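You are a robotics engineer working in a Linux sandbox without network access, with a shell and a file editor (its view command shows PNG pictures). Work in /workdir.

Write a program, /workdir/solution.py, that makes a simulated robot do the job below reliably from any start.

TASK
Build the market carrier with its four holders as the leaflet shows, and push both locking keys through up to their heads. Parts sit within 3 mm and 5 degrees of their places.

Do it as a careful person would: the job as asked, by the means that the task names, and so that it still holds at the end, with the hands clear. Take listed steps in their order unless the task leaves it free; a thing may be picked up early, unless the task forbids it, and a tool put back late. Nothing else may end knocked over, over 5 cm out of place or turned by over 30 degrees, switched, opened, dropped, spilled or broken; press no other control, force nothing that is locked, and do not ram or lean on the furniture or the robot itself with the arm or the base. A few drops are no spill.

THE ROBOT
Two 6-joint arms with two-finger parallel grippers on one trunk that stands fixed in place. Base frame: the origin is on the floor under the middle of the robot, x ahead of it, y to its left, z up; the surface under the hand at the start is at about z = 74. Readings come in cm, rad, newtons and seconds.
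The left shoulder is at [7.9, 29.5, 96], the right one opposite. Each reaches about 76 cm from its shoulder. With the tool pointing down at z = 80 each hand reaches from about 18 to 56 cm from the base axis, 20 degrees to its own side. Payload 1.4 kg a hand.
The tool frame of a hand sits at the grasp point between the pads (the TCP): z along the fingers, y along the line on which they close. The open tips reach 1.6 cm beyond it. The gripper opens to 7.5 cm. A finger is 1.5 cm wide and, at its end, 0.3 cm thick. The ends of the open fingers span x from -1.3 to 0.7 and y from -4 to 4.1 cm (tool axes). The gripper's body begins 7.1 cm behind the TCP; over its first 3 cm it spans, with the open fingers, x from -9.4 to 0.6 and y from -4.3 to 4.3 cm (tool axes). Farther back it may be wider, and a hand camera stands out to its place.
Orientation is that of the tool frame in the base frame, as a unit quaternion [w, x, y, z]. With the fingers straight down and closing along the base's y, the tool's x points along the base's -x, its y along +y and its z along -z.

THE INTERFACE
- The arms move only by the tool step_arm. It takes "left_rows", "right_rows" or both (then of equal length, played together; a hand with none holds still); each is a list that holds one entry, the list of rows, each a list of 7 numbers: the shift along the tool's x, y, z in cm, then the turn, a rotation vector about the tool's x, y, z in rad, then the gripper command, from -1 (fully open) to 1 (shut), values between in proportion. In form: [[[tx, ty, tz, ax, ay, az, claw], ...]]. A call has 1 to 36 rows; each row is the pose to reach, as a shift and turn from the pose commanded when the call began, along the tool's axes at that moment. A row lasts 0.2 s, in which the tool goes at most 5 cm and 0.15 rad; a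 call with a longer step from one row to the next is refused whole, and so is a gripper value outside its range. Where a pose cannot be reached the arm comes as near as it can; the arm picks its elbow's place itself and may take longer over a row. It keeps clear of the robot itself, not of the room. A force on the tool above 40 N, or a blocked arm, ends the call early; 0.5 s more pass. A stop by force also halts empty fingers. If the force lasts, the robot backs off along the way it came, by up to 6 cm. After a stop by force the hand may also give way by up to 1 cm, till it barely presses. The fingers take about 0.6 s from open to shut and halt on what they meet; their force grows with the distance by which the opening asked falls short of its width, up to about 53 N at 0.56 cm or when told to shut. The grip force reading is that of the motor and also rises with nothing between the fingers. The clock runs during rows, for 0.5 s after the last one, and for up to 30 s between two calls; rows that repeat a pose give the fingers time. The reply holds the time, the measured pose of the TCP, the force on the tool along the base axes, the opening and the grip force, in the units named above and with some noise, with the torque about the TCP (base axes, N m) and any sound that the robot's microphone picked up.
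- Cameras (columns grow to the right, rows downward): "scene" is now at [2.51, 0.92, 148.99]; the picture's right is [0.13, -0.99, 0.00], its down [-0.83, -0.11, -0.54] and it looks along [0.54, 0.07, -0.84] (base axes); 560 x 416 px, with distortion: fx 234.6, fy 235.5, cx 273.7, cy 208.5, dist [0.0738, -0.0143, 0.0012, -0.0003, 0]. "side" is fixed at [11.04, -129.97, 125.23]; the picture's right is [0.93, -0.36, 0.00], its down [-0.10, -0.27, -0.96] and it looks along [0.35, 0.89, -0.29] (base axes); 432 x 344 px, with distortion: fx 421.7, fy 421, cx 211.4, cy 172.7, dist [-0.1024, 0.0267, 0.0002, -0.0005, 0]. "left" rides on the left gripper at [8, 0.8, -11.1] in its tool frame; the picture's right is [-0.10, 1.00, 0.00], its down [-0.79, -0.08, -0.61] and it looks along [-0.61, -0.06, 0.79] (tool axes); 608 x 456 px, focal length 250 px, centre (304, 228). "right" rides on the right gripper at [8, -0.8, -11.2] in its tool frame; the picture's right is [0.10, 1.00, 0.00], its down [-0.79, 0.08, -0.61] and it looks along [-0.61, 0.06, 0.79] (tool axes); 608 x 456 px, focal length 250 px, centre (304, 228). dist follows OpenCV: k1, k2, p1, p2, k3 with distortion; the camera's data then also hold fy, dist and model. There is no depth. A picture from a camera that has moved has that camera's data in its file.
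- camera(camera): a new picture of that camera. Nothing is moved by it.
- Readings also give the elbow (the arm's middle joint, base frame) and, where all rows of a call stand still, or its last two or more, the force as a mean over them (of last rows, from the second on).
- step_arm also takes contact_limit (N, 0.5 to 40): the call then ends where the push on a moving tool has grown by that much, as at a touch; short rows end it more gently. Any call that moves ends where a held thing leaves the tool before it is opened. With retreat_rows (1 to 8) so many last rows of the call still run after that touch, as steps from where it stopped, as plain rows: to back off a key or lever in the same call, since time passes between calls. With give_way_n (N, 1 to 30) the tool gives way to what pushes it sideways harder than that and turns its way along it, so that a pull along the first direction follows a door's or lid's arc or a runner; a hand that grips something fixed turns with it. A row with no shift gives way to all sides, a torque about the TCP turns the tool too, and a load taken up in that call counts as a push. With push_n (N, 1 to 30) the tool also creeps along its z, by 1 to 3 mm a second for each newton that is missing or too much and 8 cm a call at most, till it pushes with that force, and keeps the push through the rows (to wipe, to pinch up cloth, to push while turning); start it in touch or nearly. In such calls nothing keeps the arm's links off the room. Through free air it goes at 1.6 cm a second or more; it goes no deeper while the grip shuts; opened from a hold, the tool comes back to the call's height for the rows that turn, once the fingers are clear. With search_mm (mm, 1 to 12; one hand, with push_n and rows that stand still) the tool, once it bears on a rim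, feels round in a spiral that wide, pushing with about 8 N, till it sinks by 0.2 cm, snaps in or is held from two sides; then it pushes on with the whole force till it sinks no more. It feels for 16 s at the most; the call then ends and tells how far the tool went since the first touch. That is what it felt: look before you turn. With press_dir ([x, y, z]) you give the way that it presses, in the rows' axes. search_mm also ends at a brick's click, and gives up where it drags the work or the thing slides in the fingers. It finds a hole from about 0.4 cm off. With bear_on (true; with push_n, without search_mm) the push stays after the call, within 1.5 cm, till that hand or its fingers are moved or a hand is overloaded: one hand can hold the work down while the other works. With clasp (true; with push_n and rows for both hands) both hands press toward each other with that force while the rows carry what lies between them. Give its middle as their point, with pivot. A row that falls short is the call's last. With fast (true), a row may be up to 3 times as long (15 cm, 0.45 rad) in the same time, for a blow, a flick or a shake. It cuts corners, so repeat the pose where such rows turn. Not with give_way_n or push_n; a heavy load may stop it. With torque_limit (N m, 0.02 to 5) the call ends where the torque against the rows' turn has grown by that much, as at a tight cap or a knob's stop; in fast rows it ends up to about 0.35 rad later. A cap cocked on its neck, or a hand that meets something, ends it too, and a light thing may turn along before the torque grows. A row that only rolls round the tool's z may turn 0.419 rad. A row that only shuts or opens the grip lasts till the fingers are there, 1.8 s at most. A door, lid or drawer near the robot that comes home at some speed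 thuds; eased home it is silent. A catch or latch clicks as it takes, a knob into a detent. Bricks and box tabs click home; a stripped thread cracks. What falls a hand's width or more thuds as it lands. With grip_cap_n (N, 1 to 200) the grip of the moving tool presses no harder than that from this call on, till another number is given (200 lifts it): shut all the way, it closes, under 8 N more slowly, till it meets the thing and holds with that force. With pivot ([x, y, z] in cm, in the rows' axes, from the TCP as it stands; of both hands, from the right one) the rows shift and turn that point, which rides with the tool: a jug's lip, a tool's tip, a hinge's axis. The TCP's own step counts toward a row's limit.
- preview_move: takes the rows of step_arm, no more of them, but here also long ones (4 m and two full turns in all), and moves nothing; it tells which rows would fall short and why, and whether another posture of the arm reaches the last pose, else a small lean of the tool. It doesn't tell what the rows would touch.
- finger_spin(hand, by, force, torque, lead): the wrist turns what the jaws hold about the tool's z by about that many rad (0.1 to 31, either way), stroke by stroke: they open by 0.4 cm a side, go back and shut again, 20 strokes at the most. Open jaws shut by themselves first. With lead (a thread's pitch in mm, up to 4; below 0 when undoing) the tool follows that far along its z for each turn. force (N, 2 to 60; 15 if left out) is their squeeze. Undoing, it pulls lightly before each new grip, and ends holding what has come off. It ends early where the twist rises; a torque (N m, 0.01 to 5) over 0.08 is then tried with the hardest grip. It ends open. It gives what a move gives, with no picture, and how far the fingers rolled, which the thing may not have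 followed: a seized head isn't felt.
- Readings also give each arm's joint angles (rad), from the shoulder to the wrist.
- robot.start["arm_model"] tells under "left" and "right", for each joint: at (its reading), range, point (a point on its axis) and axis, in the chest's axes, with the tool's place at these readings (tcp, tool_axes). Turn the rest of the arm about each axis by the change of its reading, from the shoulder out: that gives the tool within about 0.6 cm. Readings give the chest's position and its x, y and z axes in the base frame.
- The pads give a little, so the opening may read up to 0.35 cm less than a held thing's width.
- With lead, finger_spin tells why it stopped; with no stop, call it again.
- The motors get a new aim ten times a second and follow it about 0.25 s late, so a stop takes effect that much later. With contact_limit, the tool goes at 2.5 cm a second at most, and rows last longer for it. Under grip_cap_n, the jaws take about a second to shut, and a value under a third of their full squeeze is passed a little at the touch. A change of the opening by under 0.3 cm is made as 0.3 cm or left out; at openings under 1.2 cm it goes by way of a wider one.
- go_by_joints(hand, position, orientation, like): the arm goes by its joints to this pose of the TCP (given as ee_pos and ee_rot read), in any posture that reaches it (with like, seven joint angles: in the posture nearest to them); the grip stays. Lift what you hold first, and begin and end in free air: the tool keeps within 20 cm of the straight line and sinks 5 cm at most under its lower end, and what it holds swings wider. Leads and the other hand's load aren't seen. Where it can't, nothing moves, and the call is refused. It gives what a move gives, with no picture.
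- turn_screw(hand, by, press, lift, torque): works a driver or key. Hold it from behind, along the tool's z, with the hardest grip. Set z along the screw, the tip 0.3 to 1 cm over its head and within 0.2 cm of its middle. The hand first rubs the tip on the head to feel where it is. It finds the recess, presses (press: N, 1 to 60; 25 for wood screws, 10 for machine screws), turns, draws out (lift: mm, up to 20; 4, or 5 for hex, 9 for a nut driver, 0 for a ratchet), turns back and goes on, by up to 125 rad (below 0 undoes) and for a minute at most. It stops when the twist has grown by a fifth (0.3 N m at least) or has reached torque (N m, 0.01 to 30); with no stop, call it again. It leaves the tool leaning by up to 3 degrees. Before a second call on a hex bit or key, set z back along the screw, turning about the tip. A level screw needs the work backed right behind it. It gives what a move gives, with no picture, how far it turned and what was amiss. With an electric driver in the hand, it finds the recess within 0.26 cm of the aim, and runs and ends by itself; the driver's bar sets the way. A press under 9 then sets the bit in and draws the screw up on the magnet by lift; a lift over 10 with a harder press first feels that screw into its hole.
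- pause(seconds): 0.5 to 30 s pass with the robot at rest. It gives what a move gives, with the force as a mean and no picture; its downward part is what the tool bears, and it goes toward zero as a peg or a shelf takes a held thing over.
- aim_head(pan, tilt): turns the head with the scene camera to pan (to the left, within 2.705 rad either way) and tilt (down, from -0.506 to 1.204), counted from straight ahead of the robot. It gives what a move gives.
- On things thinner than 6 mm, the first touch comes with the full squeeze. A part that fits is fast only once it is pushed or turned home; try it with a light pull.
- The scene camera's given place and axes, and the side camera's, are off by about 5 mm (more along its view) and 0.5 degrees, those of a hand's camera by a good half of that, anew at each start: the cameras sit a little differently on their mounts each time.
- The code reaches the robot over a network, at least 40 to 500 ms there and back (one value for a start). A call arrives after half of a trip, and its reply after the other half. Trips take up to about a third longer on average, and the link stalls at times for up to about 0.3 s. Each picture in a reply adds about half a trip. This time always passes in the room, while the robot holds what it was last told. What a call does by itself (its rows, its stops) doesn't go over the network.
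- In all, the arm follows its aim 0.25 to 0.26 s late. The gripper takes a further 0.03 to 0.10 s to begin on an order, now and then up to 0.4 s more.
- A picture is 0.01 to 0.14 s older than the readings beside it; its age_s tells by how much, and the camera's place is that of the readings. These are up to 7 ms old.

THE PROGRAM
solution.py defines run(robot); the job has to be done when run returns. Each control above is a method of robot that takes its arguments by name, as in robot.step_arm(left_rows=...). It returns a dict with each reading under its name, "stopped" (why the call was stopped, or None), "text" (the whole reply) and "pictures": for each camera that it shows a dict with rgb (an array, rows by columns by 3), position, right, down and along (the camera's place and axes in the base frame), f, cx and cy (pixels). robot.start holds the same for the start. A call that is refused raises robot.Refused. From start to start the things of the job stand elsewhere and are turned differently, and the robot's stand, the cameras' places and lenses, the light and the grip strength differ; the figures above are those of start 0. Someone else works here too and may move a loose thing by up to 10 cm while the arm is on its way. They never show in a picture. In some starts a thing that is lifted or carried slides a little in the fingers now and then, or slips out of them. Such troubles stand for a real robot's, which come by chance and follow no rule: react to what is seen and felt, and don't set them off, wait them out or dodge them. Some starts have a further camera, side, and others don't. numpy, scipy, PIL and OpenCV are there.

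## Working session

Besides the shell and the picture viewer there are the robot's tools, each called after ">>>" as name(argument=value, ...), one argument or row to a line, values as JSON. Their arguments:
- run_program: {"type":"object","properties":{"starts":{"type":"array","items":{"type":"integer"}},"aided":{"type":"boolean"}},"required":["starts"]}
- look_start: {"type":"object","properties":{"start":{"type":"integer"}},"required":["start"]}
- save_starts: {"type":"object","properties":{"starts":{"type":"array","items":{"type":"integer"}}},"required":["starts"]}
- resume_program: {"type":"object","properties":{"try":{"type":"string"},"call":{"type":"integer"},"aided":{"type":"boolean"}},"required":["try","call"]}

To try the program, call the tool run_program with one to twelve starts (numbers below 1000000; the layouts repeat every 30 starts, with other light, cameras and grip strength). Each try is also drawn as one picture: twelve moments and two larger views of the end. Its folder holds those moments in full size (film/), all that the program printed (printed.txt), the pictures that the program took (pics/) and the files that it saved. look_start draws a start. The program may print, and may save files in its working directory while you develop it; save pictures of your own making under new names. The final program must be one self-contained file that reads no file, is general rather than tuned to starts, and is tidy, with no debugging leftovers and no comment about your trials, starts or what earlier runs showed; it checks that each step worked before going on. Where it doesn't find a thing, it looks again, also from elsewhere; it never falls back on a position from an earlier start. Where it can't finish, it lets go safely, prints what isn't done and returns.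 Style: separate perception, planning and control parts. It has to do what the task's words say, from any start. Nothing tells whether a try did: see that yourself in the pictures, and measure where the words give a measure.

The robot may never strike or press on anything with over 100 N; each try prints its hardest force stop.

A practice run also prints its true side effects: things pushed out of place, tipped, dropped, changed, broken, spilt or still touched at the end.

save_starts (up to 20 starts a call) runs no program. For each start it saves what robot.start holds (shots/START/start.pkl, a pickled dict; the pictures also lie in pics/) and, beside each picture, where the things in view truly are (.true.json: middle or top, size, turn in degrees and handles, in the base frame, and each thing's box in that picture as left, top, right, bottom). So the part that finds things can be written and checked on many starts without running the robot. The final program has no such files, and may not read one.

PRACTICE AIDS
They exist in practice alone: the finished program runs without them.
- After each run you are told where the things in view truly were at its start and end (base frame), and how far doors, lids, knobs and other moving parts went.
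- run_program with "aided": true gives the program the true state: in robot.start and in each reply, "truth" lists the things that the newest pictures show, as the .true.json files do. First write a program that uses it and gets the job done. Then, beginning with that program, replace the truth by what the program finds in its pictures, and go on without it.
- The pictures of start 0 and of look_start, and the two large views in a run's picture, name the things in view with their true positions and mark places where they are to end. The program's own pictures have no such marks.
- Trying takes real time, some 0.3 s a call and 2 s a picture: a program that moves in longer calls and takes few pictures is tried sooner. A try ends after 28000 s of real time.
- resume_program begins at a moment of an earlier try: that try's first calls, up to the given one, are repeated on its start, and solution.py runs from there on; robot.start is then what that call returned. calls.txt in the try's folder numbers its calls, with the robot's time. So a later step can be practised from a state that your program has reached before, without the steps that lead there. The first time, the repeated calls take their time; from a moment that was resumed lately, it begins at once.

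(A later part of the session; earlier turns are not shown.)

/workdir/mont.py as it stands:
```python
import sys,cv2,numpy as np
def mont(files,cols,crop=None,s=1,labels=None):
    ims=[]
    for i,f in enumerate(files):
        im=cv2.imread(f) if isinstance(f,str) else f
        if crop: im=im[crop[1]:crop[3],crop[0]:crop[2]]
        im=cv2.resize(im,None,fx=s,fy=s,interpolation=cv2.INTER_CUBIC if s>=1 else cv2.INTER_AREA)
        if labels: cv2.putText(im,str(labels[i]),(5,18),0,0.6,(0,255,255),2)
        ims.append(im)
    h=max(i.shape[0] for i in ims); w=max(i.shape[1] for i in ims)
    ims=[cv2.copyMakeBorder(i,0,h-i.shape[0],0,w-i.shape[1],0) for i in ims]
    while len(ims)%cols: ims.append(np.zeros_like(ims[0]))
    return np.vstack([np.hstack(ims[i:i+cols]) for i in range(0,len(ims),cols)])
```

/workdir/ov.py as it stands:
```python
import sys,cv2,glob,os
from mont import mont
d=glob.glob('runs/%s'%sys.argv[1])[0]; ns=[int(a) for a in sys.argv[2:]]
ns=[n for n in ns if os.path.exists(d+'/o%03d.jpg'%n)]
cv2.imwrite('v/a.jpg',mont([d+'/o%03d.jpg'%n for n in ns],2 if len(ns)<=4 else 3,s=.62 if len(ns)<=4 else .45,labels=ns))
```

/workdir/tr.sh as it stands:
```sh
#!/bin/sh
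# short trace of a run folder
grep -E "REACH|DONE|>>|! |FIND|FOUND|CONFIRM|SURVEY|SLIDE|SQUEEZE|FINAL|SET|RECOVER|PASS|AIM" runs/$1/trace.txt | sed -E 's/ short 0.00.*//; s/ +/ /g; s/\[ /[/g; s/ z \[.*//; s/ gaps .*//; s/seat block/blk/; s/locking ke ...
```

```bash
cd /workdir && cat src/e1_grasps.py src/c1_kit.py src/e0_collision.py
```

```text
# ======================================================================================
# Planning: ways to hold the parts
# ======================================================================================

X_AXIS, Y_AXIS = np.eye(3)[:2]


def rolled(point, direction):
    """Tool poses all round a pinch with this point between the pads and this closing direction."""
    y = unit(direction)
    x = unit(np.cross(y, X_AXIS if abs(y[2]) > 0.9 else UP))
    return pose(np.c_[x, y, np.cross(x, y)], point) @ turn(1, np.arange(24) * np.pi / 12) @ shift(*-PAD_MIDDLE)


def finger_gaps(shape, tools, gap):
    """For each tool pose, how far the fingers and how far the palm stay from the shape."""
    spheres = hand_spheres(gap)[::2]
    gaps = shape.distance(apply(tools, spheres[:, :3]).reshape(-1, 3)).reshape(len(tools), -1) - spheres[:, 3]
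    return gaps[:, :-len(PALM) // 2].min(1), gaps[:, -len(PALM) // 2:].min(1)


def pinched(shape, pinches):
    """Yields (tool, width, cost) for pinches given as (point between the pads, closing direction, width, cost)."""
    for (point, direction, width, cost), way in itertools.product(pinches, (-1, 1)):
        tools = rolled(point, way * direction)
        fingers, palm = finger_gaps(shape, tools, width + 0.3)
        yield from ((tool, width, cost) for tool in tools[(fingers > 0.05) & (palm > 0.8)])


@functools.cache
def over_shaft(middle, width):
    """Tool poses in a key's frame that close along it, as low as its shaft can still pass under a finger."""
    shaft, out = Solid([cuboid((0, 6), both(0.4), (0, 0.8)), cuboid(both(9), both(1.7), (-1.6, 0.1))]), []
    for tool in np.vstack([rolled((middle, 0, 1.4), way * X_AXIS) for way in (-1, 1)]):
        raised = turn(2, np.zeros(30), np.outer(np.arange(30) * 0.04, UP)) @ tool
        fingers, palm = finger_gaps(shaft, raised, width)
        clear = (fingers > 0.3) & (palm > 0.8)
        if clear.any() and tool[2, 2] < -0.1:
            out.append(raised[clear.argmax()])
    return np.array(out)


def through_window():
    """Tool poses in a holder's frame with one finger in its window and the other round its corner."""
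    for (i, j), way in itertools.product(CORNERS, (-1, 1)):
        tools = rolled((i * 2.6, j * 3.2, 8.5), way * X_AXIS)
        yield from tools[j * tools[:, 1, 2] < -0.8]


def shallow(shape, entries):
    """Those of the grasps that would reach into the table under the fallen part, drawn up till they don't.

    On a flat part they are also drawn up as far as they still hold, since it may lie tilted.
    """
    out = {}
    for rest, twin, (tool, width, cost) in itertools.product(shape.rests[1:], shape.twins, entries):
        T, top = rest @ twin @ tool, apply(rest, shape.corners)[:, 2].max()
        heights = apply(T, FINGER[:, :3])[:, 2] - FINGER[:, 3]
        tips = heights.min()
        if abs(T[2, 1]) < 0.1 and T[2, 2] < -0.4 and top > 0.6 and FINGER[heights.argmin(), 2] > 0:
            for height in (0.2, top - 0.65)[:1 + (1 < top < 2)]:
                tool = inverse(rest @ twin) @ shift(z=height - tips) @ T
                if height > tips:
                    out.setdefault(tuple(tool.round(2).ravel()), (tool, width, cost + 1 + 3 * height - tips))
    return list(out.values())


class Grasps:
    """Tool poses in a part's frame, with the width that the fingers meet and a cost for each."""

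    def __init__(self, entries):
        self.poses, self.widths, self.costs = map(np.array, zip(*entries))


def holder_pinches():
    """On one wall at its top or bottom edge, or round the foot near one end."""
    out = []
    spots = [(along, 13.2) for along in (-1.8, -0.7, 0, 0.7, 1.8)] + [(-1.8, 13.8), (1.8, 13.8), (0, 2.6)]
    for axis, side, (along, z) in itertools.product((0, 1), (-1, 1), spots):
        point, normal = np.array([along, along, z]), np.array([0, 0, -(0.081, 0.061)[axis]])
        point[axis], normal[axis] = side * (holder_half(z)[axis] - 0.355), side
        out.append((point, normal, 0.71, 0.15 * along ** 2 + min(abs(z - 13.2), 1)))
    return out + [((x, 0, z), Y_AXIS, 2 * holder_half(z)[1], 2) for x in (-2.8, 2.8) for z in (3, 5)]


@functools.cache
def grasps(shape):
    entries = list(pinched(shape, {
        FLOOR: [((i * SEAT_U, j * 8.67, 2.0), Y_AXIS, 4.26, 0) for i, j in CORNERS],
        BLOCK: [((0, 0, z), axis, width, cost + 2 * (z - 2.1)) for z in (2.1, 2.45)
                for axis, width, cost in ((Y_AXIS, 4.4, 0), (X_AXIS, 5.3, 0.1))] + [((0, 0, 1.6), UP, 3.2, 1)],
        LONG: [((k * x, 0, z), Y_AXIS, 0.75, 0.1 * x + cost) for k in (-1, 1) for x in (1.6, 3, 5, 7, 9)
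               for z, cost in ((3.7, 0), (1.2, 0.5))] + [((x, 0, 2.4), UP, 4.8, 1) for x in (-7, -3, 3, 7)],
        CROSS: [((x, 0, z), Y_AXIS, 0.74, 0.1 * abs(x) + cost) for x in (-6.5, -4.5, -2.6, 2.6, 4.5, 6.5)
                for z, cost in ((3.0, 0), (1.0, 0.5))] + [((x, 0, 2.0), UP, 4.0, 1) for x in (-7, -3, 3, 7)],
        HOLDER: holder_pinches(),
        UPRIGHT: [((0, y, z), axis, width, 0.05 * abs(z - 13) + cost) for z in (6, 9, 12, 15, 17.8)
                  for y, axis, width, cost in ((0, Y_AXIS, 4.6, 0), (0, X_AXIS, 1.4, 0), (-1.2, X_AXIS, 1.4, 0.1),
                                               (1.2, X_AXIS, 1.4, 0.1))]
                 + [((0, 0, 20.6), Y_AXIS, 2.0, 0.6), ((0, 0, 20.0), X_AXIS, 1.4, 0.6)],
        BAR: [((x, 0, z), Y_AXIS, 3.4, 0.12 * abs(x) + z - 1.1) for x in np.arange(-8, 9, 2) for z in (1.1, 1.35)]
             + [((x, 0, 0.8), UP, 1.6, 1) for x in (-8, -5, 5, 8)],
        KEY: [((x, 0, z), Y_AXIS, 1.6, z - 1.1) for x in (-1.0, -1.4) for z in (1.1, 1.4)]
             + [((-1.0, 0, 0.9), UP, 1.8, 1), ((1.6, 0, 0.4), Y_AXIS, 0.8, 1.5), ((1.6, 0, 0.4), UP, 0.8, 1.5),
                ((0.45, 0, 0.9), X_AXIS, 4.8, 1.5)],
        CARD: [((x, 0, z), Y_AXIS, 0.2, 0.2 * abs(x) + 0.2 * (z - 2.8)) for x in (-1.8, 0, 1.8) for z in (2.8, 3.9)],
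    }[shape]))
    if shape is KEY:
        entries += [(tool, 1.95, 0.3) for tool in over_shaft(-0.975, 1.95)]
    if shape is HOLDER:
        entries += [(tool, 3.15, 3) for tool in through_window()]
    return Grasps(entries + shallow(shape, entries))
def span(x0, x1, y0, y1, z0, z1):
    """A box as (pose, half sizes) from its bounds."""
    low, high = np.array([x0, y0, z0], float), np.array([x1, y1, z1], float)
    return pose(pos=(low + high) / 2), (high - low) / 2


def box_around(corners):
    return span(*np.c_[corners.min(0), corners.max(0)].ravel())


def box_solid(boxes):
    return Solid([apply(T, cuboid(*map(both, half))) for T, half in boxes])


def spread_out(points, count):
    """Indices of so many of the points, each as far as can be from those before it."""
    distances = np.linalg.norm(points - points.mean(0), axis=1)
    chosen = [distances.argmin()]
    distances = np.full(len(points), np.inf)
    for _ in range(min(count, len(points)) - 1):
        distances = np.minimum(distances, np.linalg.norm(points - points[chosen[-1]], axis=1))
        chosen.append(distances.argmax())
    return np.array(chosen)


def wobble(extent):
    """Spreads of a motion about a body's own axes that moves its ends, this far out, by about 1."""
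    return np.r_[1, 1, 1, 1.2 / np.sqrt(extent @ extent - extent ** 2)]


TABLE_TOP = 74.0
HALF_TURN = turn(2, np.pi)
ON_SIDE, ON_HEAD, ON_END = turn(0, np.pi / 2), turn(0, np.pi), turn(1, -np.pi / 2)


class Shape(Solid):
    """A kind of part: its edges to see it by, and its bulk to keep clear of.

    A part stands on z = 0 of its own frame. Falls are the other ways in which it can lie.
    """

    def __init__(self, pieces, falls=(), boxes=None, twins=(EYE, HALF_TURN)):
        super().__init__(pieces)
        self.twins = twins
        self.boxes = boxes or [box_around(self.corners)]
        self.edges, self.directions = self.creases(min(0.45, self.radius / 14))
        picks = np.random.default_rng(0).uniform(self.low, self.high, (3000, 3))
        depths = self.distance(picks)
        self.weight = 0.006 * np.prod(self.high - self.low) * (depths < 0).mean()
        inner = picks[depths < 0.5 * depths.min()]
        self.inner = inner[spread_out(inner, 30)]
        outline = self.edges[spread_out(self.edges, int(8 * self.radius) + 20)]
        self.spheres = np.c_[outline, np.full(len(outline), 0.15)]
        self.wobble = wobble(self.high - self.middle)
        self.rests = [self.laid(T) for T in (EYE, *falls)]
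        self.stable = [T for T in self.rests if self.steadiness(T) > 0.13]

    def laid(self, T):
        """The pose T, lifted so that the part touches z = 0."""
        return shift(z=-apply(T, self.corners)[:, 2].min()) @ T

    def steadiness(self, T):
        """The half width of the foot on which the part stands in the pose T, over the height of its middle."""
        corners = apply(T, self.corners)
        return np.ptp(corners[corners[:, 2] < 0.05, :2], axis=0).min() / 2 / apply(T, self.middle)[2]

    def at_rest(self, T):
        """The pose nearest to T in which the part rests on the table."""
        rest = max((r @ twin for r in self.rests for twin in self.twins), key=lambda r: r[2, :3] @ T[2, :3])
        out = turn(2, heading(T @ inverse(rest)), (0, 0, TABLE_TOP)) @ rest
        out[:2, 3] += (apply(T, self.middle) - apply(out, self.middle))[:2]
        return out

    def is_resting(self, T):
        return np.linalg.norm(apply(T, self.corners) - apply(self.at_rest(T), self.corners), axis=1).max() < 0.4


class Pierced(Shape):
    """A holder's shape, with the windows that a finger can go into; they play no part in seeing it."""

    WINDOWS = Solid([np.vstack([cuboid(both(half), both(9), [z]) for half, z in ((0.2, 6.1), (1.1, 7.6), (1.35, 8.6), (1.0, 9.6), (0.3, 10.3))])])

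    def distance(self, points):
        return np.maximum(super().distance(points), -self.WINDOWS.distance(points))


CORNERS = list(itertools.product((-1, 1), (-1, 1)))
FLOOR_TOP, SEAT_U, SEAT_V, MORTISE_U, GROOVE_V = 1.8, 5.6, 5.0, 11.8, 9.4
RACK_SLOT_STEP, RACK_CARD = 4.2, (-14.8, 6.3, 1.4)


def floor_pieces():
    grooves = [(both(10.675), both(0.425, k * GROOVE_V), (1.0, 3)) for k in (-1, 0, 1)]
    sockets = [(both(1.535, i * SEAT_U), both(1.535, j * SEAT_V), (0.75, 3)) for i, j in CORNERS]
    mortises = [(both(0.735, i * MORTISE_U), both(1.53), (0.5, 3)) for i in (-1, 1)]
    return carved((both(13.7), both(10.8), (0, FLOOR_TOP)), grooves + sockets + mortises)


def rack_pieces():
    slots = [(both(10.78), both(0.475, k * RACK_SLOT_STEP), (1.0, 3)) for k in range(4)]
    mortises = [(both(1.58, x), both(0.78, -5.6), (1.2, 3)) for x in (-4.0, 6.1)]
    card = (both(0.16, RACK_CARD[0]), both(3.15, RACK_CARD[1]), (RACK_CARD[2], 3))
    return carved(((-16.5, 12.1), (-7.8, 14.6), (0, 2.4)), slots + mortises + [card])


def holder_half(z):
    """Outer half length and half width of a holder at this height."""
    return np.array([3.53 + 0.081 * z, 3.09 + 0.061 * z])


def holder_pieces():
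    """Four tapering walls, each with a notch in its top and bottom edge."""
    wall, top, pieces = 0.71, 15.8, []
    for axis, inset, notches in [(1, 0.0, [(1.7, 1.2, 2.95, 0.0), (2.66, 14.5, 4.19, top)]),
                                 (0, wall, [(0.9, 1.5, 2.2, 0.0), (1.65, 14.7, 2.98, top)])]:
        def end(z):
            return holder_half(z)[1 - axis] - inset, z

        outlines = [[(k * end(z)[0], z) for k in (-1, 1) for _, z, _, _ in notches]]
        outlines += [[(k * s, z) for s, z in [(s0, z0), end(z0), end(z1), (s1, z1)]]
                     for k in (-1, 1) for s0, z0, s1, z1 in notches]
        for side, outline in itertools.product((-1, 1), outlines):
            corners = np.array([(side * (holder_half(z)[axis] - d), s, z) for s, z in outline for d in (0, wall)])
            pieces.append(corners[:, [axis, 1 - axis, 2]])
    return pieces


def upright_pieces():
    tenon = carved((both(0.7), both(1.0), (19.0, 22.38)), [(both(1), both(0.44), both(0.45, 21.1))])
    return [cuboid(both(0.7), both(1.5), (0, 1.22)), cuboid(both(0.7), both(2.3), (1.22, 19.0)),
            *tenon, frustum((0.7, 1.0), 22.38, (0.5, 0.8), 22.7)]


def key_pieces():
    return [cuboid((-1.95, 0), both(0.8), (0, 1.8)), cuboid((0, 2.45), both(0.4), (0, 0.8)),
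            np.vstack([cuboid([2.45], both(0.4), (0, 0.8)), cuboid([2.85], both(0.25), both(0.25, 0.4))])]


def bar_pieces():
    holes = [(both(0.755, i * MORTISE_U), both(1.05), (-1, 3)) for i in (-1, 1)]
    return carved((both(14.3), both(1.7), (0, 1.6)), holes + [(both(3.05), both(0.137), (0.6, 3))])


FLOOR = Shape(floor_pieces())
RACK = Shape(rack_pieces(), twins=(EYE,))
BLOCK = Shape([cuboid(both(1.5), both(1.5), (0, 1.0)), cuboid(both(2.65), both(2.2), (1.0, 2.84)),
               frustum((2.65, 2.2), 2.84, (2.4, 1.95), 3.2)], [ON_HEAD, ON_SIDE, ON_END])
LONG = Shape(carved((both(10.6), both(0.375), (0, 4.8)), [(both(0.45), both(1), (2.8, 6))]), [ON_SIDE, ON_HEAD])
CROSS = Shape(carved((both(10.7), both(0.37), (0, 4.0)),
                     [(both(0.45, k * GROOVE_V), both(1), (-1, 2.0)) for k in (-1, 0, 1)]), [ON_SIDE, ON_HEAD])
HOLDER = Pierced(holder_pieces(), [turn(0, np.pi / 2 - 0.061), turn(1, np.pi / 2 - 0.081), ON_HEAD],
                 [span(-a, a, -b, b, z - 3.95, z) for z in (3.95, 7.9, 11.85, 15.8) for a, b in [holder_half(z)]])
UPRIGHT = Shape(upright_pieces(), [ON_END, ON_SIDE],
                [span(-0.7, 0.7, -2.3, 2.3, 0, 19.0), span(-0.7, 0.7, -1.0, 1.0, 19.0, 22.7)])
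BAR = Shape(bar_pieces(), [ON_HEAD, ON_SIDE])
KEY = Shape(key_pieces(), [ON_SIDE, inverse(ON_SIDE), ON_HEAD, ON_END],
            [span(-1.95, 0, -0.8, 0.8, 0, 1.8), span(0, 2.85, -0.4, 0.4, 0, 0.8)], twins=(EYE,))
CARD = Shape([cuboid(both(3.0), both(0.1), (0, 5.0))], [ON_SIDE], twins=(EYE,))

TABLE_HALF = np.array([35.0, 55.0])
TABLE = Shape([cuboid(*map(both, TABLE_HALF), (-0.3, 0))])
LEAFLET = Shape([np.vstack([cuboid((x, x + 0.15), both(21.2), [z]) for x, z in ((0, 0.35), (15.1, 26.55))])],
                boxes=[(turn(1, 0.523, (7.9, 0, 13.3)), np.array([1.0, 22.0, 16.0])), span(5, 19, -22, 22, 0, 9)])

# What stands in the rack at the start, and where.
RACK_LOAD = [(CROSS, shift(0, 0, 1.0)), *[(LONG, shift(0, k * RACK_SLOT_STEP, 1.0)) for k in (1, 2, 3)],
             (CARD, turn(2, -np.pi / 2, RACK_CARD))]
FULL_RACK = Shape(RACK.pieces + [apply(T, c) for shape, T in RACK_LOAD[:4] for c in shape.pieces], twins=(EYE,))

# The robot's own bulk.
TRUNK = [span(-16, 16.2, -42.5, 42.5, 79, 85.7), span(0, 12.5, 24, 36, 85, 101),
         span(0, 12.5, -36, -24, 85, 101), span(-5, 4, -4.5, 4.5, 85, 160)]
LIMB_BOXES = [[span(-5, 5, -5, 5, 0, 31.5)], [span(-10.5, -1.5, -4.6, 4.6, -3, 29)],
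              [span(-10.5, 4, -4, 4, -3, 11.5)],
              [span(-9.6, 1, -6.5, 6.5, -11, -4), span(-4, 1, -5.3, 5.3, -4, 1.7),
               span(-7.6, -1.2, -3.2, 3.2, -17, -11), span(-1.2, 11.2, -2.2, 2.2, -14.4, -10)]]
TRUNK_SOLID = box_solid(TRUNK[:3])
LIMB_SOLIDS = [box_solid(boxes) for boxes in LIMB_BOXES[:3]]
PALM_SOLID = box_solid([span(-9.6, 0.8, -5.2, 5.2, -11, -6.4), LIMB_BOXES[3][2]])
CAMERA_SOLID = box_solid(LIMB_BOXES[3][3:])
FINGER_SOLIDS = {side: Solid([np.vstack([cuboid((back - 0.1, 0.65), (0, side * thick), [z + 0.2 * (z > 1.2) - 0.6 * (z < -6)])
                                         for z, back, thick in FINGER_OUTLINE[[i, j]]])
                              for i, j in ((0, 3), (3, 5), (5, 7), (7, 8))]) for side in (-1, 1)}
# ======================================================================================
# Planning: clearances and paths
# ======================================================================================

class Obstacles:
    """Oriented boxes, and the gaps that moving spheres keep from them."""

    def __init__(self, boxes):
        self.to_box = inverse(np.array([T for T, _ in boxes])).astype(np.float32)
        self.half = np.array([half for _, half in boxes], np.float32)

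    def gaps(self, T, spheres, reach=4.0):
        """Least gap, at most reach, of spheres that ride on each of the poses T (n, 4, 4)."""
        T, spheres = T.astype(np.float32), spheres.astype(np.float32)
        middle = (spheres[:, :3].min(0) + spheres[:, :3].max(0)) / 2
        extent = (np.linalg.norm(spheres[:, :3] - middle, axis=1) + spheres[:, 3]).max()
        local = np.abs(apply(self.to_box, apply(T, middle)))
        box, at = np.nonzero(np.linalg.norm(np.maximum(local - self.half[:, None], 0), axis=2) < extent + reach)
        out = np.full(len(T), reach)
        for i in range(0, len(box), 2000):
            b, a = box[i:i + 2000], at[i:i + 2000]
            rel = self.to_box[b] @ T[a]
            over = np.abs(rel[:, :3, :3] @ spheres[:, :3].T + rel[:, :3, 3:]) - self.half[b][:, :, None]
            gap = np.sqrt((np.maximum(over, 0) ** 2).sum(1)) + np.minimum(over.max(1), 0) - spheres[:, 3]
            np.minimum.at(out, a, gap.min(1))
        return out


def grown(spheres, by):
    return spheres + (0, 0, 0, by)


class Space:
    """The room that one arm has to move in, with its fingers' gap and what it carries."""

    PALM_MARGIN, LIMB_MARGIN, ROBOT_MARGIN = 0.4, 0.8, 0.5

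    def __init__(self, model, boxes, robot_boxes, gap, load=None):
        self.model = model
        self.things = Obstacles(boxes)
        self.robot = Obstacles(robot_boxes)
        hand = hand_spheres(gap)
        self.fingers = hand[:2 * len(FINGER)]
        self.fingers[self.fingers[:, 2] < -4, 3] += self.PALM_MARGIN / 2
        self.load = load

    def hand_gaps(self, tools, reach=4.0):
        """Gaps of the hand alone at tool poses (n, 4, 4)."""
        return np.minimum(self.things.gaps(tools, self.fingers, reach),
                          self.things.gaps(tools, grown(PALM, self.PALM_MARGIN), reach))

    def body_gaps(self, links, reach=4.0):
        """Gaps of the arm's limbs to the things, and of the whole arm to the robot."""
        gaps = [self.things.gaps(T, grown(s, self.LIMB_MARGIN), reach) for T, s in zip(links, LIMB_SPHERES)]
        outer = LIMB_SPHERES[1:] + [np.vstack([PALM, self.fingers[::4]])]
        gaps += [self.robot.gaps(T, grown(s, self.ROBOT_MARGIN), reach) for T, s in zip(links[1:], outer)]
        own_arm = Obstacles(LIMB_BOXES[0])
        gaps.append(own_arm.gaps(inverse(links[0]) @ links[3], grown(outer[-1], 0.5), reach))
        return np.min(gaps, 0)

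    def gaps(self, q, reach=4.0, with_load=True):
        """Least gap of arm, hand and load at motor angles (n, 6); negative where out of reach."""
        q = np.atleast_2d(q)
        out = np.full(len(q), -1.0)
        valid = limit_margin(q) > 0
        if valid.any():
            links = self.model.links(q[valid])
            gaps = [self.hand_gaps(links[3], reach), self.body_gaps(links, reach)]
            if with_load and self.load is not None:
                gaps += [self.things.gaps(links[3], self.load, reach), self.robot.gaps(links[3], self.load, reach)]
                gaps += [Obstacles(b).gaps(inverse(T) @ links[3], self.load, reach)
                         for T, b in zip(links[:2], LIMB_BOXES)]
            out[valid] = np.min(gaps, 0)
        return out


def between(a, b, step):
    return np.linspace(a, b, int(travel(a, b) / step) + 2)


def find_path(space, start, goal, rng, margin, tries=300):
    """Postures from start to goal joined by clear straight joint moves, or None.

    The gap asked for grows from what either end has up to the margin.
    """
    end_gaps = np.minimum(space.gaps(np.array([start, goal])), margin) - 0.15

    def clear_part(a, b):
        q = between(a, b, 1.6)
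        wanted = np.minimum(margin, np.minimum(end_gaps[0] + 0.12 * travel(start, q),
                                               end_gaps[1] + 0.12 * travel(goal, q)))
        bad = np.flatnonzero((space.gaps(q, margin + 0.1) < wanted) | (limit_margin(q) <= 0))
        bad = bad[bad > 0]
        return (q[bad[0] - 1], False) if len(bad) else (b, True)

    def grow(tree, target, limit):
        near = int(np.argmin(travel(np.array([q for q, _ in tree]), target)))
        origin = tree[near][0]
        aim = origin + (target - origin) * min(1.0, limit / max(travel(origin, target), 1e-6))
        reached, whole = clear_part(origin, aim)
        if whole or travel(origin, reached) > 1.0:
            tree.append((reached, near))
            return reached, whole
        return None, False

    def branch(tree):
        out, i = [], len(tree) - 1
        while i is not None:
            out.append(tree[i][0])
            i = tree[i][1]
        return out

    if clear_part(start, goal)[1]:
        return [start, goal]
    trees = [(start, None)], [(goal, None)]
    for tree, end in zip(trees, (start, goal)):
        above = space.model.solve(np.array([shift(z=height) for height in range(4, 24, 4)]) @ space.model.tool(end))
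        for q in above:
            if limit_margin(q) < 0.05 or not grow(tree, q, np.inf)[1]:
                break
    raised = np.array([0, -0.3, -0.1, -0.1, 0, 0])
    for n in range(tries):
        a, b = trees[n % 2], trees[1 - n % 2]
        middle = start + (goal - start) * rng.uniform(-0.1, 1.1) + raised
        target = np.clip(middle + rng.normal(size=6) * (0.25 + n / 300), Q_LOW + 0.05, Q_HIGH - 0.05)
        new, _ = grow(a, target, 22.0)
        if new is not None and grow(b, new, np.inf)[1]:
            path = branch(trees[0])[::-1] + branch(trees[1])[1:]
            break
    else:
        return None
    for _ in range(30):
        i, j = np.sort(rng.integers(0, len(path) - 1, 2))
        a = path[i] + (path[i + 1] - path[i]) * rng.uniform()
        b = path[j] + (path[j + 1] - path[j]) * rng.uniform()
        if j > i and clear_part(a, b)[1]:
            path = path[:i + 1] + [a, b] + path[j + 1:]
    short = [path[0]]
    while len(path) > 1:
        k = next((k for k in range(len(path) - 1, 1, -1) if clear_part(path[0], path[k])[1]), 1)
        path = path[k:]
        short.append(path[0])
    return short
```

```bash
cd /workdir && python3 ov.py 029_start29 275 278 289 293 && ./tr.sh 029_start29 200 | sed -n '1,/#646/p' | cut -c1-150
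```

```text
SURVEY #41 missing [] off [] least seen [(4, 'g key'), (6, 'block')]
#41 handle bar [40.7 -6.1 76.1] right c1.61 w3.4 [2. 0. 1.4] SET [32.7 -43.6 74. ] up1
#68 blk [33.5 3.5 76.7] left c0.69 w4.4 [0. 0. 2.1] SET [34. 33.1 74. ] up1
#95 key [33.3 -16.1 76.8] left c1.15 w1.9 [-1. 0. 2.2] SET [39.4 26. 74. ] up1
SLIDE [45. -0.4 74. ]
#123 carrier floor [47.5 -9.8 76.7] right c0.38 w4.3 [-5.6 8.7 2. ]
#139 blk [33.3 20.7 76.8] left c1.90 w5.3 [0. 0. 2.4] ok1
#173 blk [51.5 34.6 76.9] left c4.04 w4.4 [0. 0. 2.1]
 AIM #189 left [58. 6. 92.] ok1
#209 blk [33.7 32.7 77. ] left c1.61 w4.4 [0. 0. 2.4] ok1
#249 holder [61.9 23.3 87.8] left c1.08 w0.7 [-4.2 -0.7 13.2] SET [51.8 33.5 74. ] up1
#278 blk [68.6 29.2 76.5] left c4.62 w4.4 [0. 0. 2.1]
 AIM #285 left [69. 29. 78.] SET [34. 20.6 74. ] up1
#310 blk [34.1 20.6 76.9] left c1.04 w4.4 [0. 0. 2.1] ok1
#344 long [53.5 -22.4 79.1] right c1.90 w0.8 [1.6 0. 3.7] ok1
#382 long [50.8 -26.8 79.3] right c0.71 w0.8 [-1.6 0. 3.7]
 AIM #387 right [50. -27. 91.] ok1
#424 long [51.1 -31. 79.2] right c0.66 w0.8 [-1.6 0. 3.7] ok1
#461 cross [50.4 -35.2 78.6] right c0.96 w0.7 [2.6 0. 3. ] ok1
#498 holder [53.2 23.2 87.6] left c0.68 w0.7 [4.2 -0.7 13.2] ok1
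#539 holder [36.6 43.1 87.6] left c0.61 w0.7 [4.2 -0.7 13.2]
FIND #548 holder [40.6 41.6 74. ]
 CONFIRM? holder [38.4 33.8 81.9] up [0. 0. 1.]
 CONFIRMED True [38.6, 33.8, 81.9] -110.0 0 [74.0, 89.8]
 FOUND [38.4 33.8 74. ] up1.0
>> Mishap: a thing was not where it had been
RECOVER #565
#567 holder [34.4 35.2 87.6] left c0.61 w0.7 [4.2 -0.7 13.2] ok1
#604 holder [50.8 29.9 87.6] left c0.49 w0.7 [0. 3.5 13.2] ok1
#646 holder [76.8 25.4 82.5] left c4.47 w3.1 [2.6 3.2 8.5]
```

View /workdir/v/a.jpg

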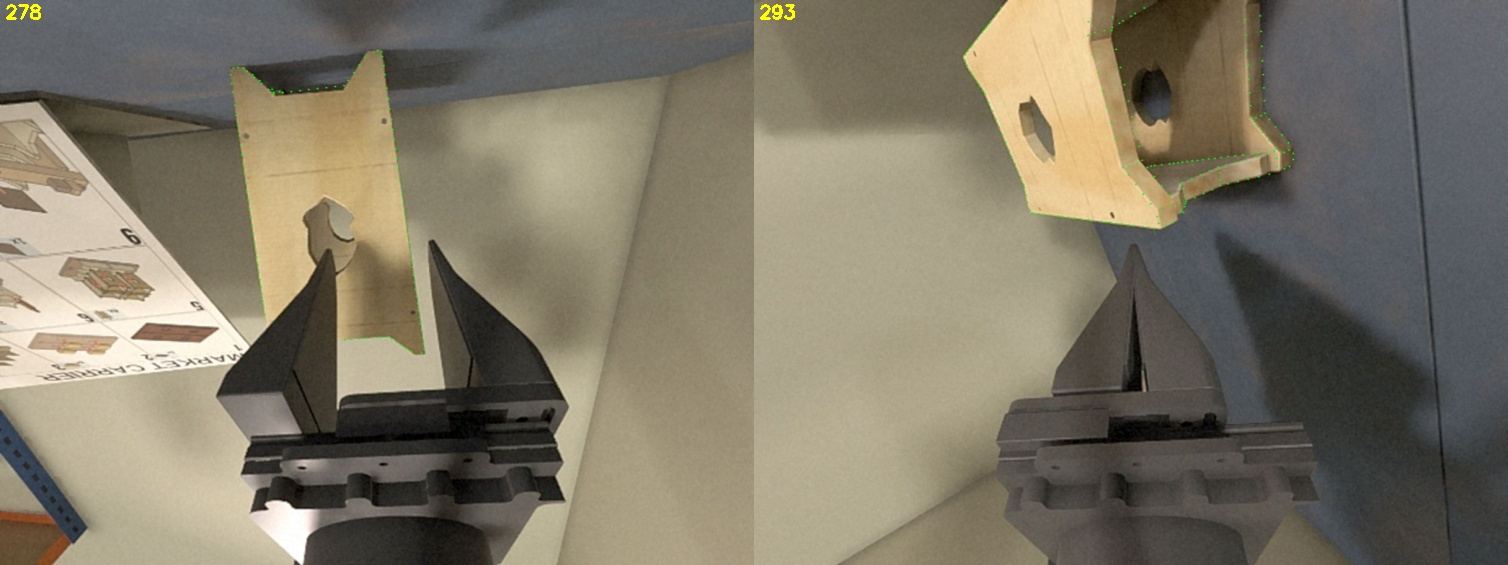

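```bash
cd /workdir && for f in $(grep -l "w3.1 " runs/02*/trace.txt); do echo $f; grep -A10 "REACH.*w3.1 " $f | grep -vE "^ +o[0-9]" | cut -c1-150; done; cat dev.py
```

```text
runs/027_start16/trace.txt
REACH #648 t1186 holder [72.2 37.8 82.4] left c4.57 w3.1 [-2.6  3.2  8.5] z [ 1.   0.  -0.3]
    at [0.6 0.9 -0.6|0.2 0.0 -0.1]
    held [-1.2 0.4 1.1|-0.6 -1.3 0.4] gap 3.0
  INSERT [5.6 5.  1.8] z [ 1.   0.  -0.3]
runs/027_start20/trace.txt
REACH #755 t1525 holder [61.2 47.6 82.5] left c4.28 w3.1 [-2.6  3.2  8.5] z [ 0.9 -0.3 -0.3]
    at [1.3 -0.3 0.1|0.2 -0.8 -0.5]
    held [-2.4 0.6 1.4|-1.9 0.2 -0.1] gap 2.96
  INSERT [5.6 5.  1.8] z [ 1.  -0.  -0.3]
runs/027_start8/trace.txt
REACH #558 t934 holder [68.1 43.1 82.5] left c4.38 w3.1 [2.6 3.2 8.5] z [ 0.9 -0.3 -0.3]
    at [0.6 0.2 -0.8|0.4 -0.4 -0.1]
    held [-1.1 0.0 0.3|-0.2 0.8 -0.1] gap 2.95
  INSERT [5.6 5.  1.8] z [ 1.  -0.  -0.3]
runs/028_start17/trace.txt
REACH #634 t1154 holder [74.5 29.3 82.4] left c10.38 w3.1 [2.6 3.2 8.5] z [ 0.7  0.7 -0.3]
  AIM #637 right [ 35. -30. 116.]
    at [6.9 1.2 -0.2|0.4 1.6 1.1]
    held [-2.8 -0.0 0.8|-0.8 -5.7 -0.8] gap 2.99
  SET [36.7 23.3 74. ] up1
runs/028_start19/trace.txt
REACH #516 t959 holder [58.6 46.1 82.4] left c4.41 w3.1 [-2.6  3.2  8.5] z [ 1.  -0.2 -0.3]
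    at [0.0 1.1 -0.5|-0.3 -0.2 -0.0]
    held [-1.9 0.3 1.3|-0.3 0.0 0.5] gap 2.95
  INSERT [5.6 5.  1.8] z [ 1.  -0.1 -0.3]
runs/028_start29/trace.txt
REACH #639 t1096 holder [76.7 25.4 82.5] left c4.45 w3.1 [2.6 3.2 8.5] z [ 1.  -0.1 -0.3]
    at [1.3 0.2 -0.1|-0.1 -0.2 -0.2]
    held [-1.0 -0.4 0.2|0.8 0.1 -0.5] gap 2.99
  INSERT [5.6 5.  1.8] z [ 1.  -0.  -0.3]
    ! 655 stopped in row 7 (left hand): the held thing left the tool; the commanded pose is now the measured one {'heard': 'thud', 'stopped in row 7 (
runs/028_start41/trace.txt
REACH #617 t1098 holder [74.8 43.6 82.5] left c4.31 w3.1 [2.6 3.2 8.5] z [ 1.  -0.  -0.3]
    at [5.3 -0.3 0.5|-0.5 1.1 -0.3]
    held [-4.9 -0.3 -3.1|0.1 -3.9 -0.5] gap 2.96
  INSERT [5.6 5.  1.8] z [ 1.  -0.  -0.3]
runs/029_start20/trace.txt
REACH #609 t1222 holder [61.3 47.5 82.4] left c4.36 w3.1 [-2.6  3.2  8.5] z [ 0.9 -0.3 -0.3]
    at [0.1 0.8 -1.3|0.0 -0.0 -0.2]
    held [-0.9 0.2 2.3|-0.2 -1.4 0.6] gap 2.94
  INSERT [5.6 5.  1.8] z [ 1.  -0.1 -0.3]
runs/029_start29/trace.txt
REACH #646 t1062 holder [76.8 25.4 82.5] left c4.47 w3.1 [2.6 3.2 8.5] z [ 1.  -0.1 -0.3]
    at [0.7 -0.5 -0.6|0.3 0.1 -0.0]
    ! 660 stopped in row 8 (left hand): the held thing left the tool; the commanded pose is now the measured one {'stopped in row 8 (left hand)': 'the
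>> Mishap: the left arm was stopped
RECOVER #660
FIND #660 holder [81.  22.3 74.1]
import pickle,time,traceback,os,base64,zlib
np.set_printoptions(suppress=True,linewidth=200,precision=2)
LOG=[]; NP=[0]; CUR={}
class Spy:
    def __init__(s,r): s.r=r; s.start=r.start; s.Refused=r.Refused; s.truth=r.start.get('truth'); s.t=0; s.n=0
    def __getattr__(s,k):
        def f(**kw):
            rep=getattr(s.r,k)(**kw); s.n+=1
            if rep.get('truth'): s.truth=rep['truth']
            s.t=rep.get('t',s.t)
            if k=='go_by_joints': say('  AIM #%d'%s.n,kw['hand'],np.round(kw['position'],0))
            if k in('step_arm','go_by_joints'):
                extra={a:b for a,b in rep.items() if not a.startswith(('left_','right_','chest','head')) and 'allow a turn' not in a and 'stops so far' not in a and a not in('t','text','pictures','truth','stopped')}
                if extra or rep['stopped']: say('    !',s.n,rep['stopped'],extra)
            return rep
        return f
def say(*a):
    with open('trace.txt','a') as f: print(*a,file=f)
def overlay(sc,pic,name):
    s=2; im=cv2.resize(pic.rgb[:,:,::-1],None,fx=s,fy=s,interpolation=cv2.INTER_CUBIC); im=np.uint8(255*(im/255)**.75); scr=sc.screens(pic)
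    for t in sc.known():
        si=sc.sight(pic,t,scr)
        for u in si.traced(EYE)[0]: cv2.circle(im,tuple(np.int32(((u+.5)*s-.5)*16)),14,(0,255,0) if t in pic.fits else (255,0,255),-1,cv2.LINE_AA,4)
    cv2.imwrite(name,im,[cv2.IMWRITE_JPEG_QUALITY,80])
def hook(cls,name,before=None,after=None):
    f=getattr(cls,name)
    def g(s,*a,**k):
        if before: before(s,*a,**k)
        r=f(s,*a,**k)
        if after: after(s,r,*a,**k)
        return r
    setattr(cls,name,g)
def fmt(T):
    v=to_vector(T); return '[%.1f %.1f %.1f|%.1f %.1f %.1f]'%(*v[:3]*10,*np.degrees(v[3:]))
def state(x,tag,force=False):
    if 'seat' not in CUR: return say('    %s #%d'%(tag,x.rig.robot.n))
    h,seat=CUR['hold'],CUR['seat']; arm=x.arms[h.hand]
    if not h.thing.known: return
    say('    %s #%d'%(tag,x.rig.robot.n),fmt(x.offset(h.thing,seat)),'sway%s'%((x.seat_pose(seat)-x.planned_pose(seat))[:3,3]@x.planned_pose(seat)[:3,:3]*10).round(1) if seat.bearers else '','F%s'%arm.force.round() if force else '')
def a_look(x,pic,cam):
    if x.planner.unexplored: return
    NP[0]+=1
    if cam!='scene' or pic.misses: overlay(x.scene,pic,'o%03d.jpg'%NP[0])
    pass; th=x.scene.held('left') or x.scene.held('right') or (CUR['hold'].thing if 'hold' in CUR else None)
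    g=lambda t:'%d/%d'%(pic.fits[t].hits,pic.fits[t].count) if t in pic.fits else 'MISS' if t in pic.misses else '-'
    state(x,'o%d%s %s fl %s'%(NP[0],cam[0],g(th) if th else '',g(x.floor))+''.join(' !'+t.name.split()[-1][:3]+'*'*int(t.missed) for t in pic.misses))
def b_reach(x,hold):
    CUR.pop('seat',None); CUR['hold']=hold; T=hold.tool(x.scene.pose(hold.thing))
    say('REACH #%d t%.0f'%(x.rig.robot.n,x.rig.robot.t),hold.thing.name,T[:3,3].round(1),hold.hand,'c%.2f w%.1f'%(hold.cost,hold.width),apply(hold.grasp,PAD_MIDDLE).round(1),'z',T[:3,2].round(1))
def a_reach(x,r,hold): say('    at',fmt(shift(*-PAD_MIDDLE)@inverse(hold.tool(x.scene.pose(hold.thing)))@x.arms[hold.hand].tool()@shift(*PAD_MIDDLE)))
def a_pick(x,r,hold): say('    held',fmt(inverse(shift(*PAD_MIDDLE))@hold.thing.local@hold.grasp@shift(*PAD_MIDDLE)),'gap',x.arms[hold.hand].gap)
def b_insert(x,hold,seat): CUR.update(hold=hold,seat=seat,tries=0); say('  INSERT',seat.place[:3,3].round(1),'z',(x.seat_pose(seat)@hold.grasp)[:3,2].round(1))
def truth_of(x,thing):
    m=apply(x.scene.pose(thing),thing.shape.middle); c=[t for t in x.rig.robot.truth or [] if np.linalg.norm(m-t['centre'])<2.5 and t['name'].split()[-1]==thing.name.split()[-1]]
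    return (c[0]['centre'],c[0]['yaw'],c[0]['tilt'],c[0]['foot_top_z']) if c else ()
def a_insert(x,r,hold,seat): say('  DONE',hold.thing.name,'tries',CUR['tries'],'short %.2f'%seat.short,*truth_of(x,hold.thing)); CUR.pop('seat')
def b_go_in(x,*a): CUR['tries']+=1; say('   try',CUR['tries'])
def a_play(arm,r,*a,**k): LOG.append((arm.rig.robot.n,arm.hand,arm.command,arm.q,arm.way,arm.force,arm.gap,getattr(arm.rig.scene.held(arm.hand),'name',None)))
def snap(x):
    sc=x.scene; ix=lambda t:t if t is None or t in SIDE else sc.things.index(t)
    return dict(arms={h:dict({k:v for k,v in vars(a).items() if k not in('rig','friction')},fr=vars(a.friction)) for h,a in x.arms.items()},
        models={h:(m.nominal_seat,m.errors) for h,m in sc.arms.items()},head=sc.head,cov=sc.covariance,things=[(ix(t.parent),t.local) for t in sc.things],
        table=x.stock.table,leaflet=x.stock.leaflet,seats=[(ix(s.thing),s.short) for s in x.seats],n=x.rig.robot.n)
def save(x):
    if x.hold is None and x.seats and x.rig.robot.n!=CUR.get('saved'): CUR['saved']=x.rig.robot.n; pickle.dump(snap(x),open('s%04d.pkl'%x.rig.robot.n,'wb'))
def restore(robot,d):
    spy=Spy(robot); spy.start=dict(robot.start,pictures={h:robot.camera(camera=h)['pictures'][h] for h in SIDE}); spy.n=d['n']+2
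    if 'left_ee_pos' not in spy.start: spy.start.update({k:v for k,v in robot.pause(seconds=.5).items() if k!='pictures'}); spy.n+=1
    x=Builder(spy); sc=x.scene; th=lambda i:i if i is None or i in SIDE else sc.things[i]
    for h,a in x.arms.items():
        v=dict(d['arms'][h]); vars(a.friction).update(v.pop('fr')); vars(a).update(v); sc.arms[h].nominal_seat,sc.arms[h].errors=d['models'][h]
    sc.head,sc.covariance,sc.postures=d['head'],d['cov'],x.rig.postures()
    for t,(p,l) in zip(sc.things,d['things']): t.parent,t.local=th(p),l
    x.stock.table,x.stock.leaflet=d['table'],d['leaflet']; sc.furniture=[(LEAFLET,d['leaflet'],.3)]
    x.planner.room=surroundings(d['table'])+moved_boxes(d['leaflet'],LEAFLET.boxes); x.planner.unexplored=[]
    x.seats=leaflet_seats(np.sign(sc.pose(x.floor)[0,1]))
    for s,(t,short) in zip(x.seats,d['seats']): s.thing,s.short=th(t),short
    return x
hook(Explorer,'look',after=a_look); hook(Handler,'reach',b_reach,a_reach); hook(Handler,'pick',after=a_pick); hook(Fitter,'insert',b_insert,a_insert); hook(Fitter,'go_in',b_go_in)
hook(Fitter,'work_in',lambda x,*a:state(x,'start'),lambda x,r,*a:state(x,'worked %s'%r,True)); hook(Arm,'play',after=a_play)
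hook(Handler,'set_down',lambda x,h,s:say('  SET',s[:3,3].round(1),'up%.0f'%s[2,2])); hook(Handler,'slide_floor',lambda x,g:say('SLIDE',g[:3,3].round(1)))
hook(Fitter,'squeeze_home',lambda x,s:say('SQUEEZE short %.2f'%s.short),lambda x,r,s:say('  DONE squeeze short %.2f'%s.short,'gaps',[round(l[6],2) for l in LOG[-6:]],*truth_of(x,s.thing)))
hook(Explorer,'find_again',lambda x,*ts:[say('FIND #%d'%x.rig.robot.n,t.name,x.scene.pose(t)[:3,3].round(1)) for t in ts],lambda x,r,*ts:[say('  FOUND',x.scene.pose(t)[:3,3].round(1),'up%.1f'%x.scene.pose(t)[2,2]) for t in ts])
hook(Explorer,'confirm',lambda x,t:say('  CONFIRM?',t.name,apply(x.scene.pose(t),t.shape.middle).round(1),'up',x.scene.pose(t)[2,:3]),lambda x,r,t:say('  CONFIRMED',r,*(truth_of(x,t) if r else ())))
def a_survey(x,r):
    out=[]
    for t in x.rig.robot.start.get('truth') or []:
        d=min([np.linalg.norm(apply(x.scene.pose(k),k.shape.middle)-t['centre']) for k in x.scene.known() if k.name.split()[-1]==t['name'].split()[-1]]+[99])
        if d>.8: out.append('%s %.1f'%(t['name'],d))
    say('SURVEY #%d missing'%x.rig.robot.n,[t.name for t in x.stock.missing()],'off',out,'least seen',sorted((t.seen,t.name[-5:]) for t in x.scene.known())[:2])
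hook(Explorer,'survey',after=a_survey)
hook(Handler,'pass_on',lambda x,a,T,b:say('  PASS',apply(T,a.thing.shape.middle).round(1),'w%.1f c%.1f'%(b.width,b.cost),apply(b.grasp,PAD_MIDDLE).round(1)),lambda x,r,a,T,b:a_pick(x,r,b))
hook(Handler,'shove',lambda x,h,w:say('SLIDE shove',w.round(1)))
hook(Builder,'recover',lambda x:(CUR.pop('seat',None),say('RECOVER #%d'%x.rig.robot.n)))
hook(Builder,'misplaced',after=lambda x,r:say('FINAL',[NAMES[s.shape] for s in r],*[NAMES[s.shape].split()[-1][:3]+fmt(inverse(x.planned_pose(s))@x.scene.pose(s.thing)) for s in x.seats[12:]]))
for m in ('fill','draw_in','finish'): hook(Builder,m,lambda x,*a:save(x))
_print=print
def print(*a,**k):
    _print(*a,**k)
    if not k: say('>>',*a)
_run=run
def run(robot):
    spy=Spy(robot)
    try: _run(spy)
    finally: pickle.dump(LOG,open('log.pkl','wb')); print('calls',spy.n,'t',spy.t)
```

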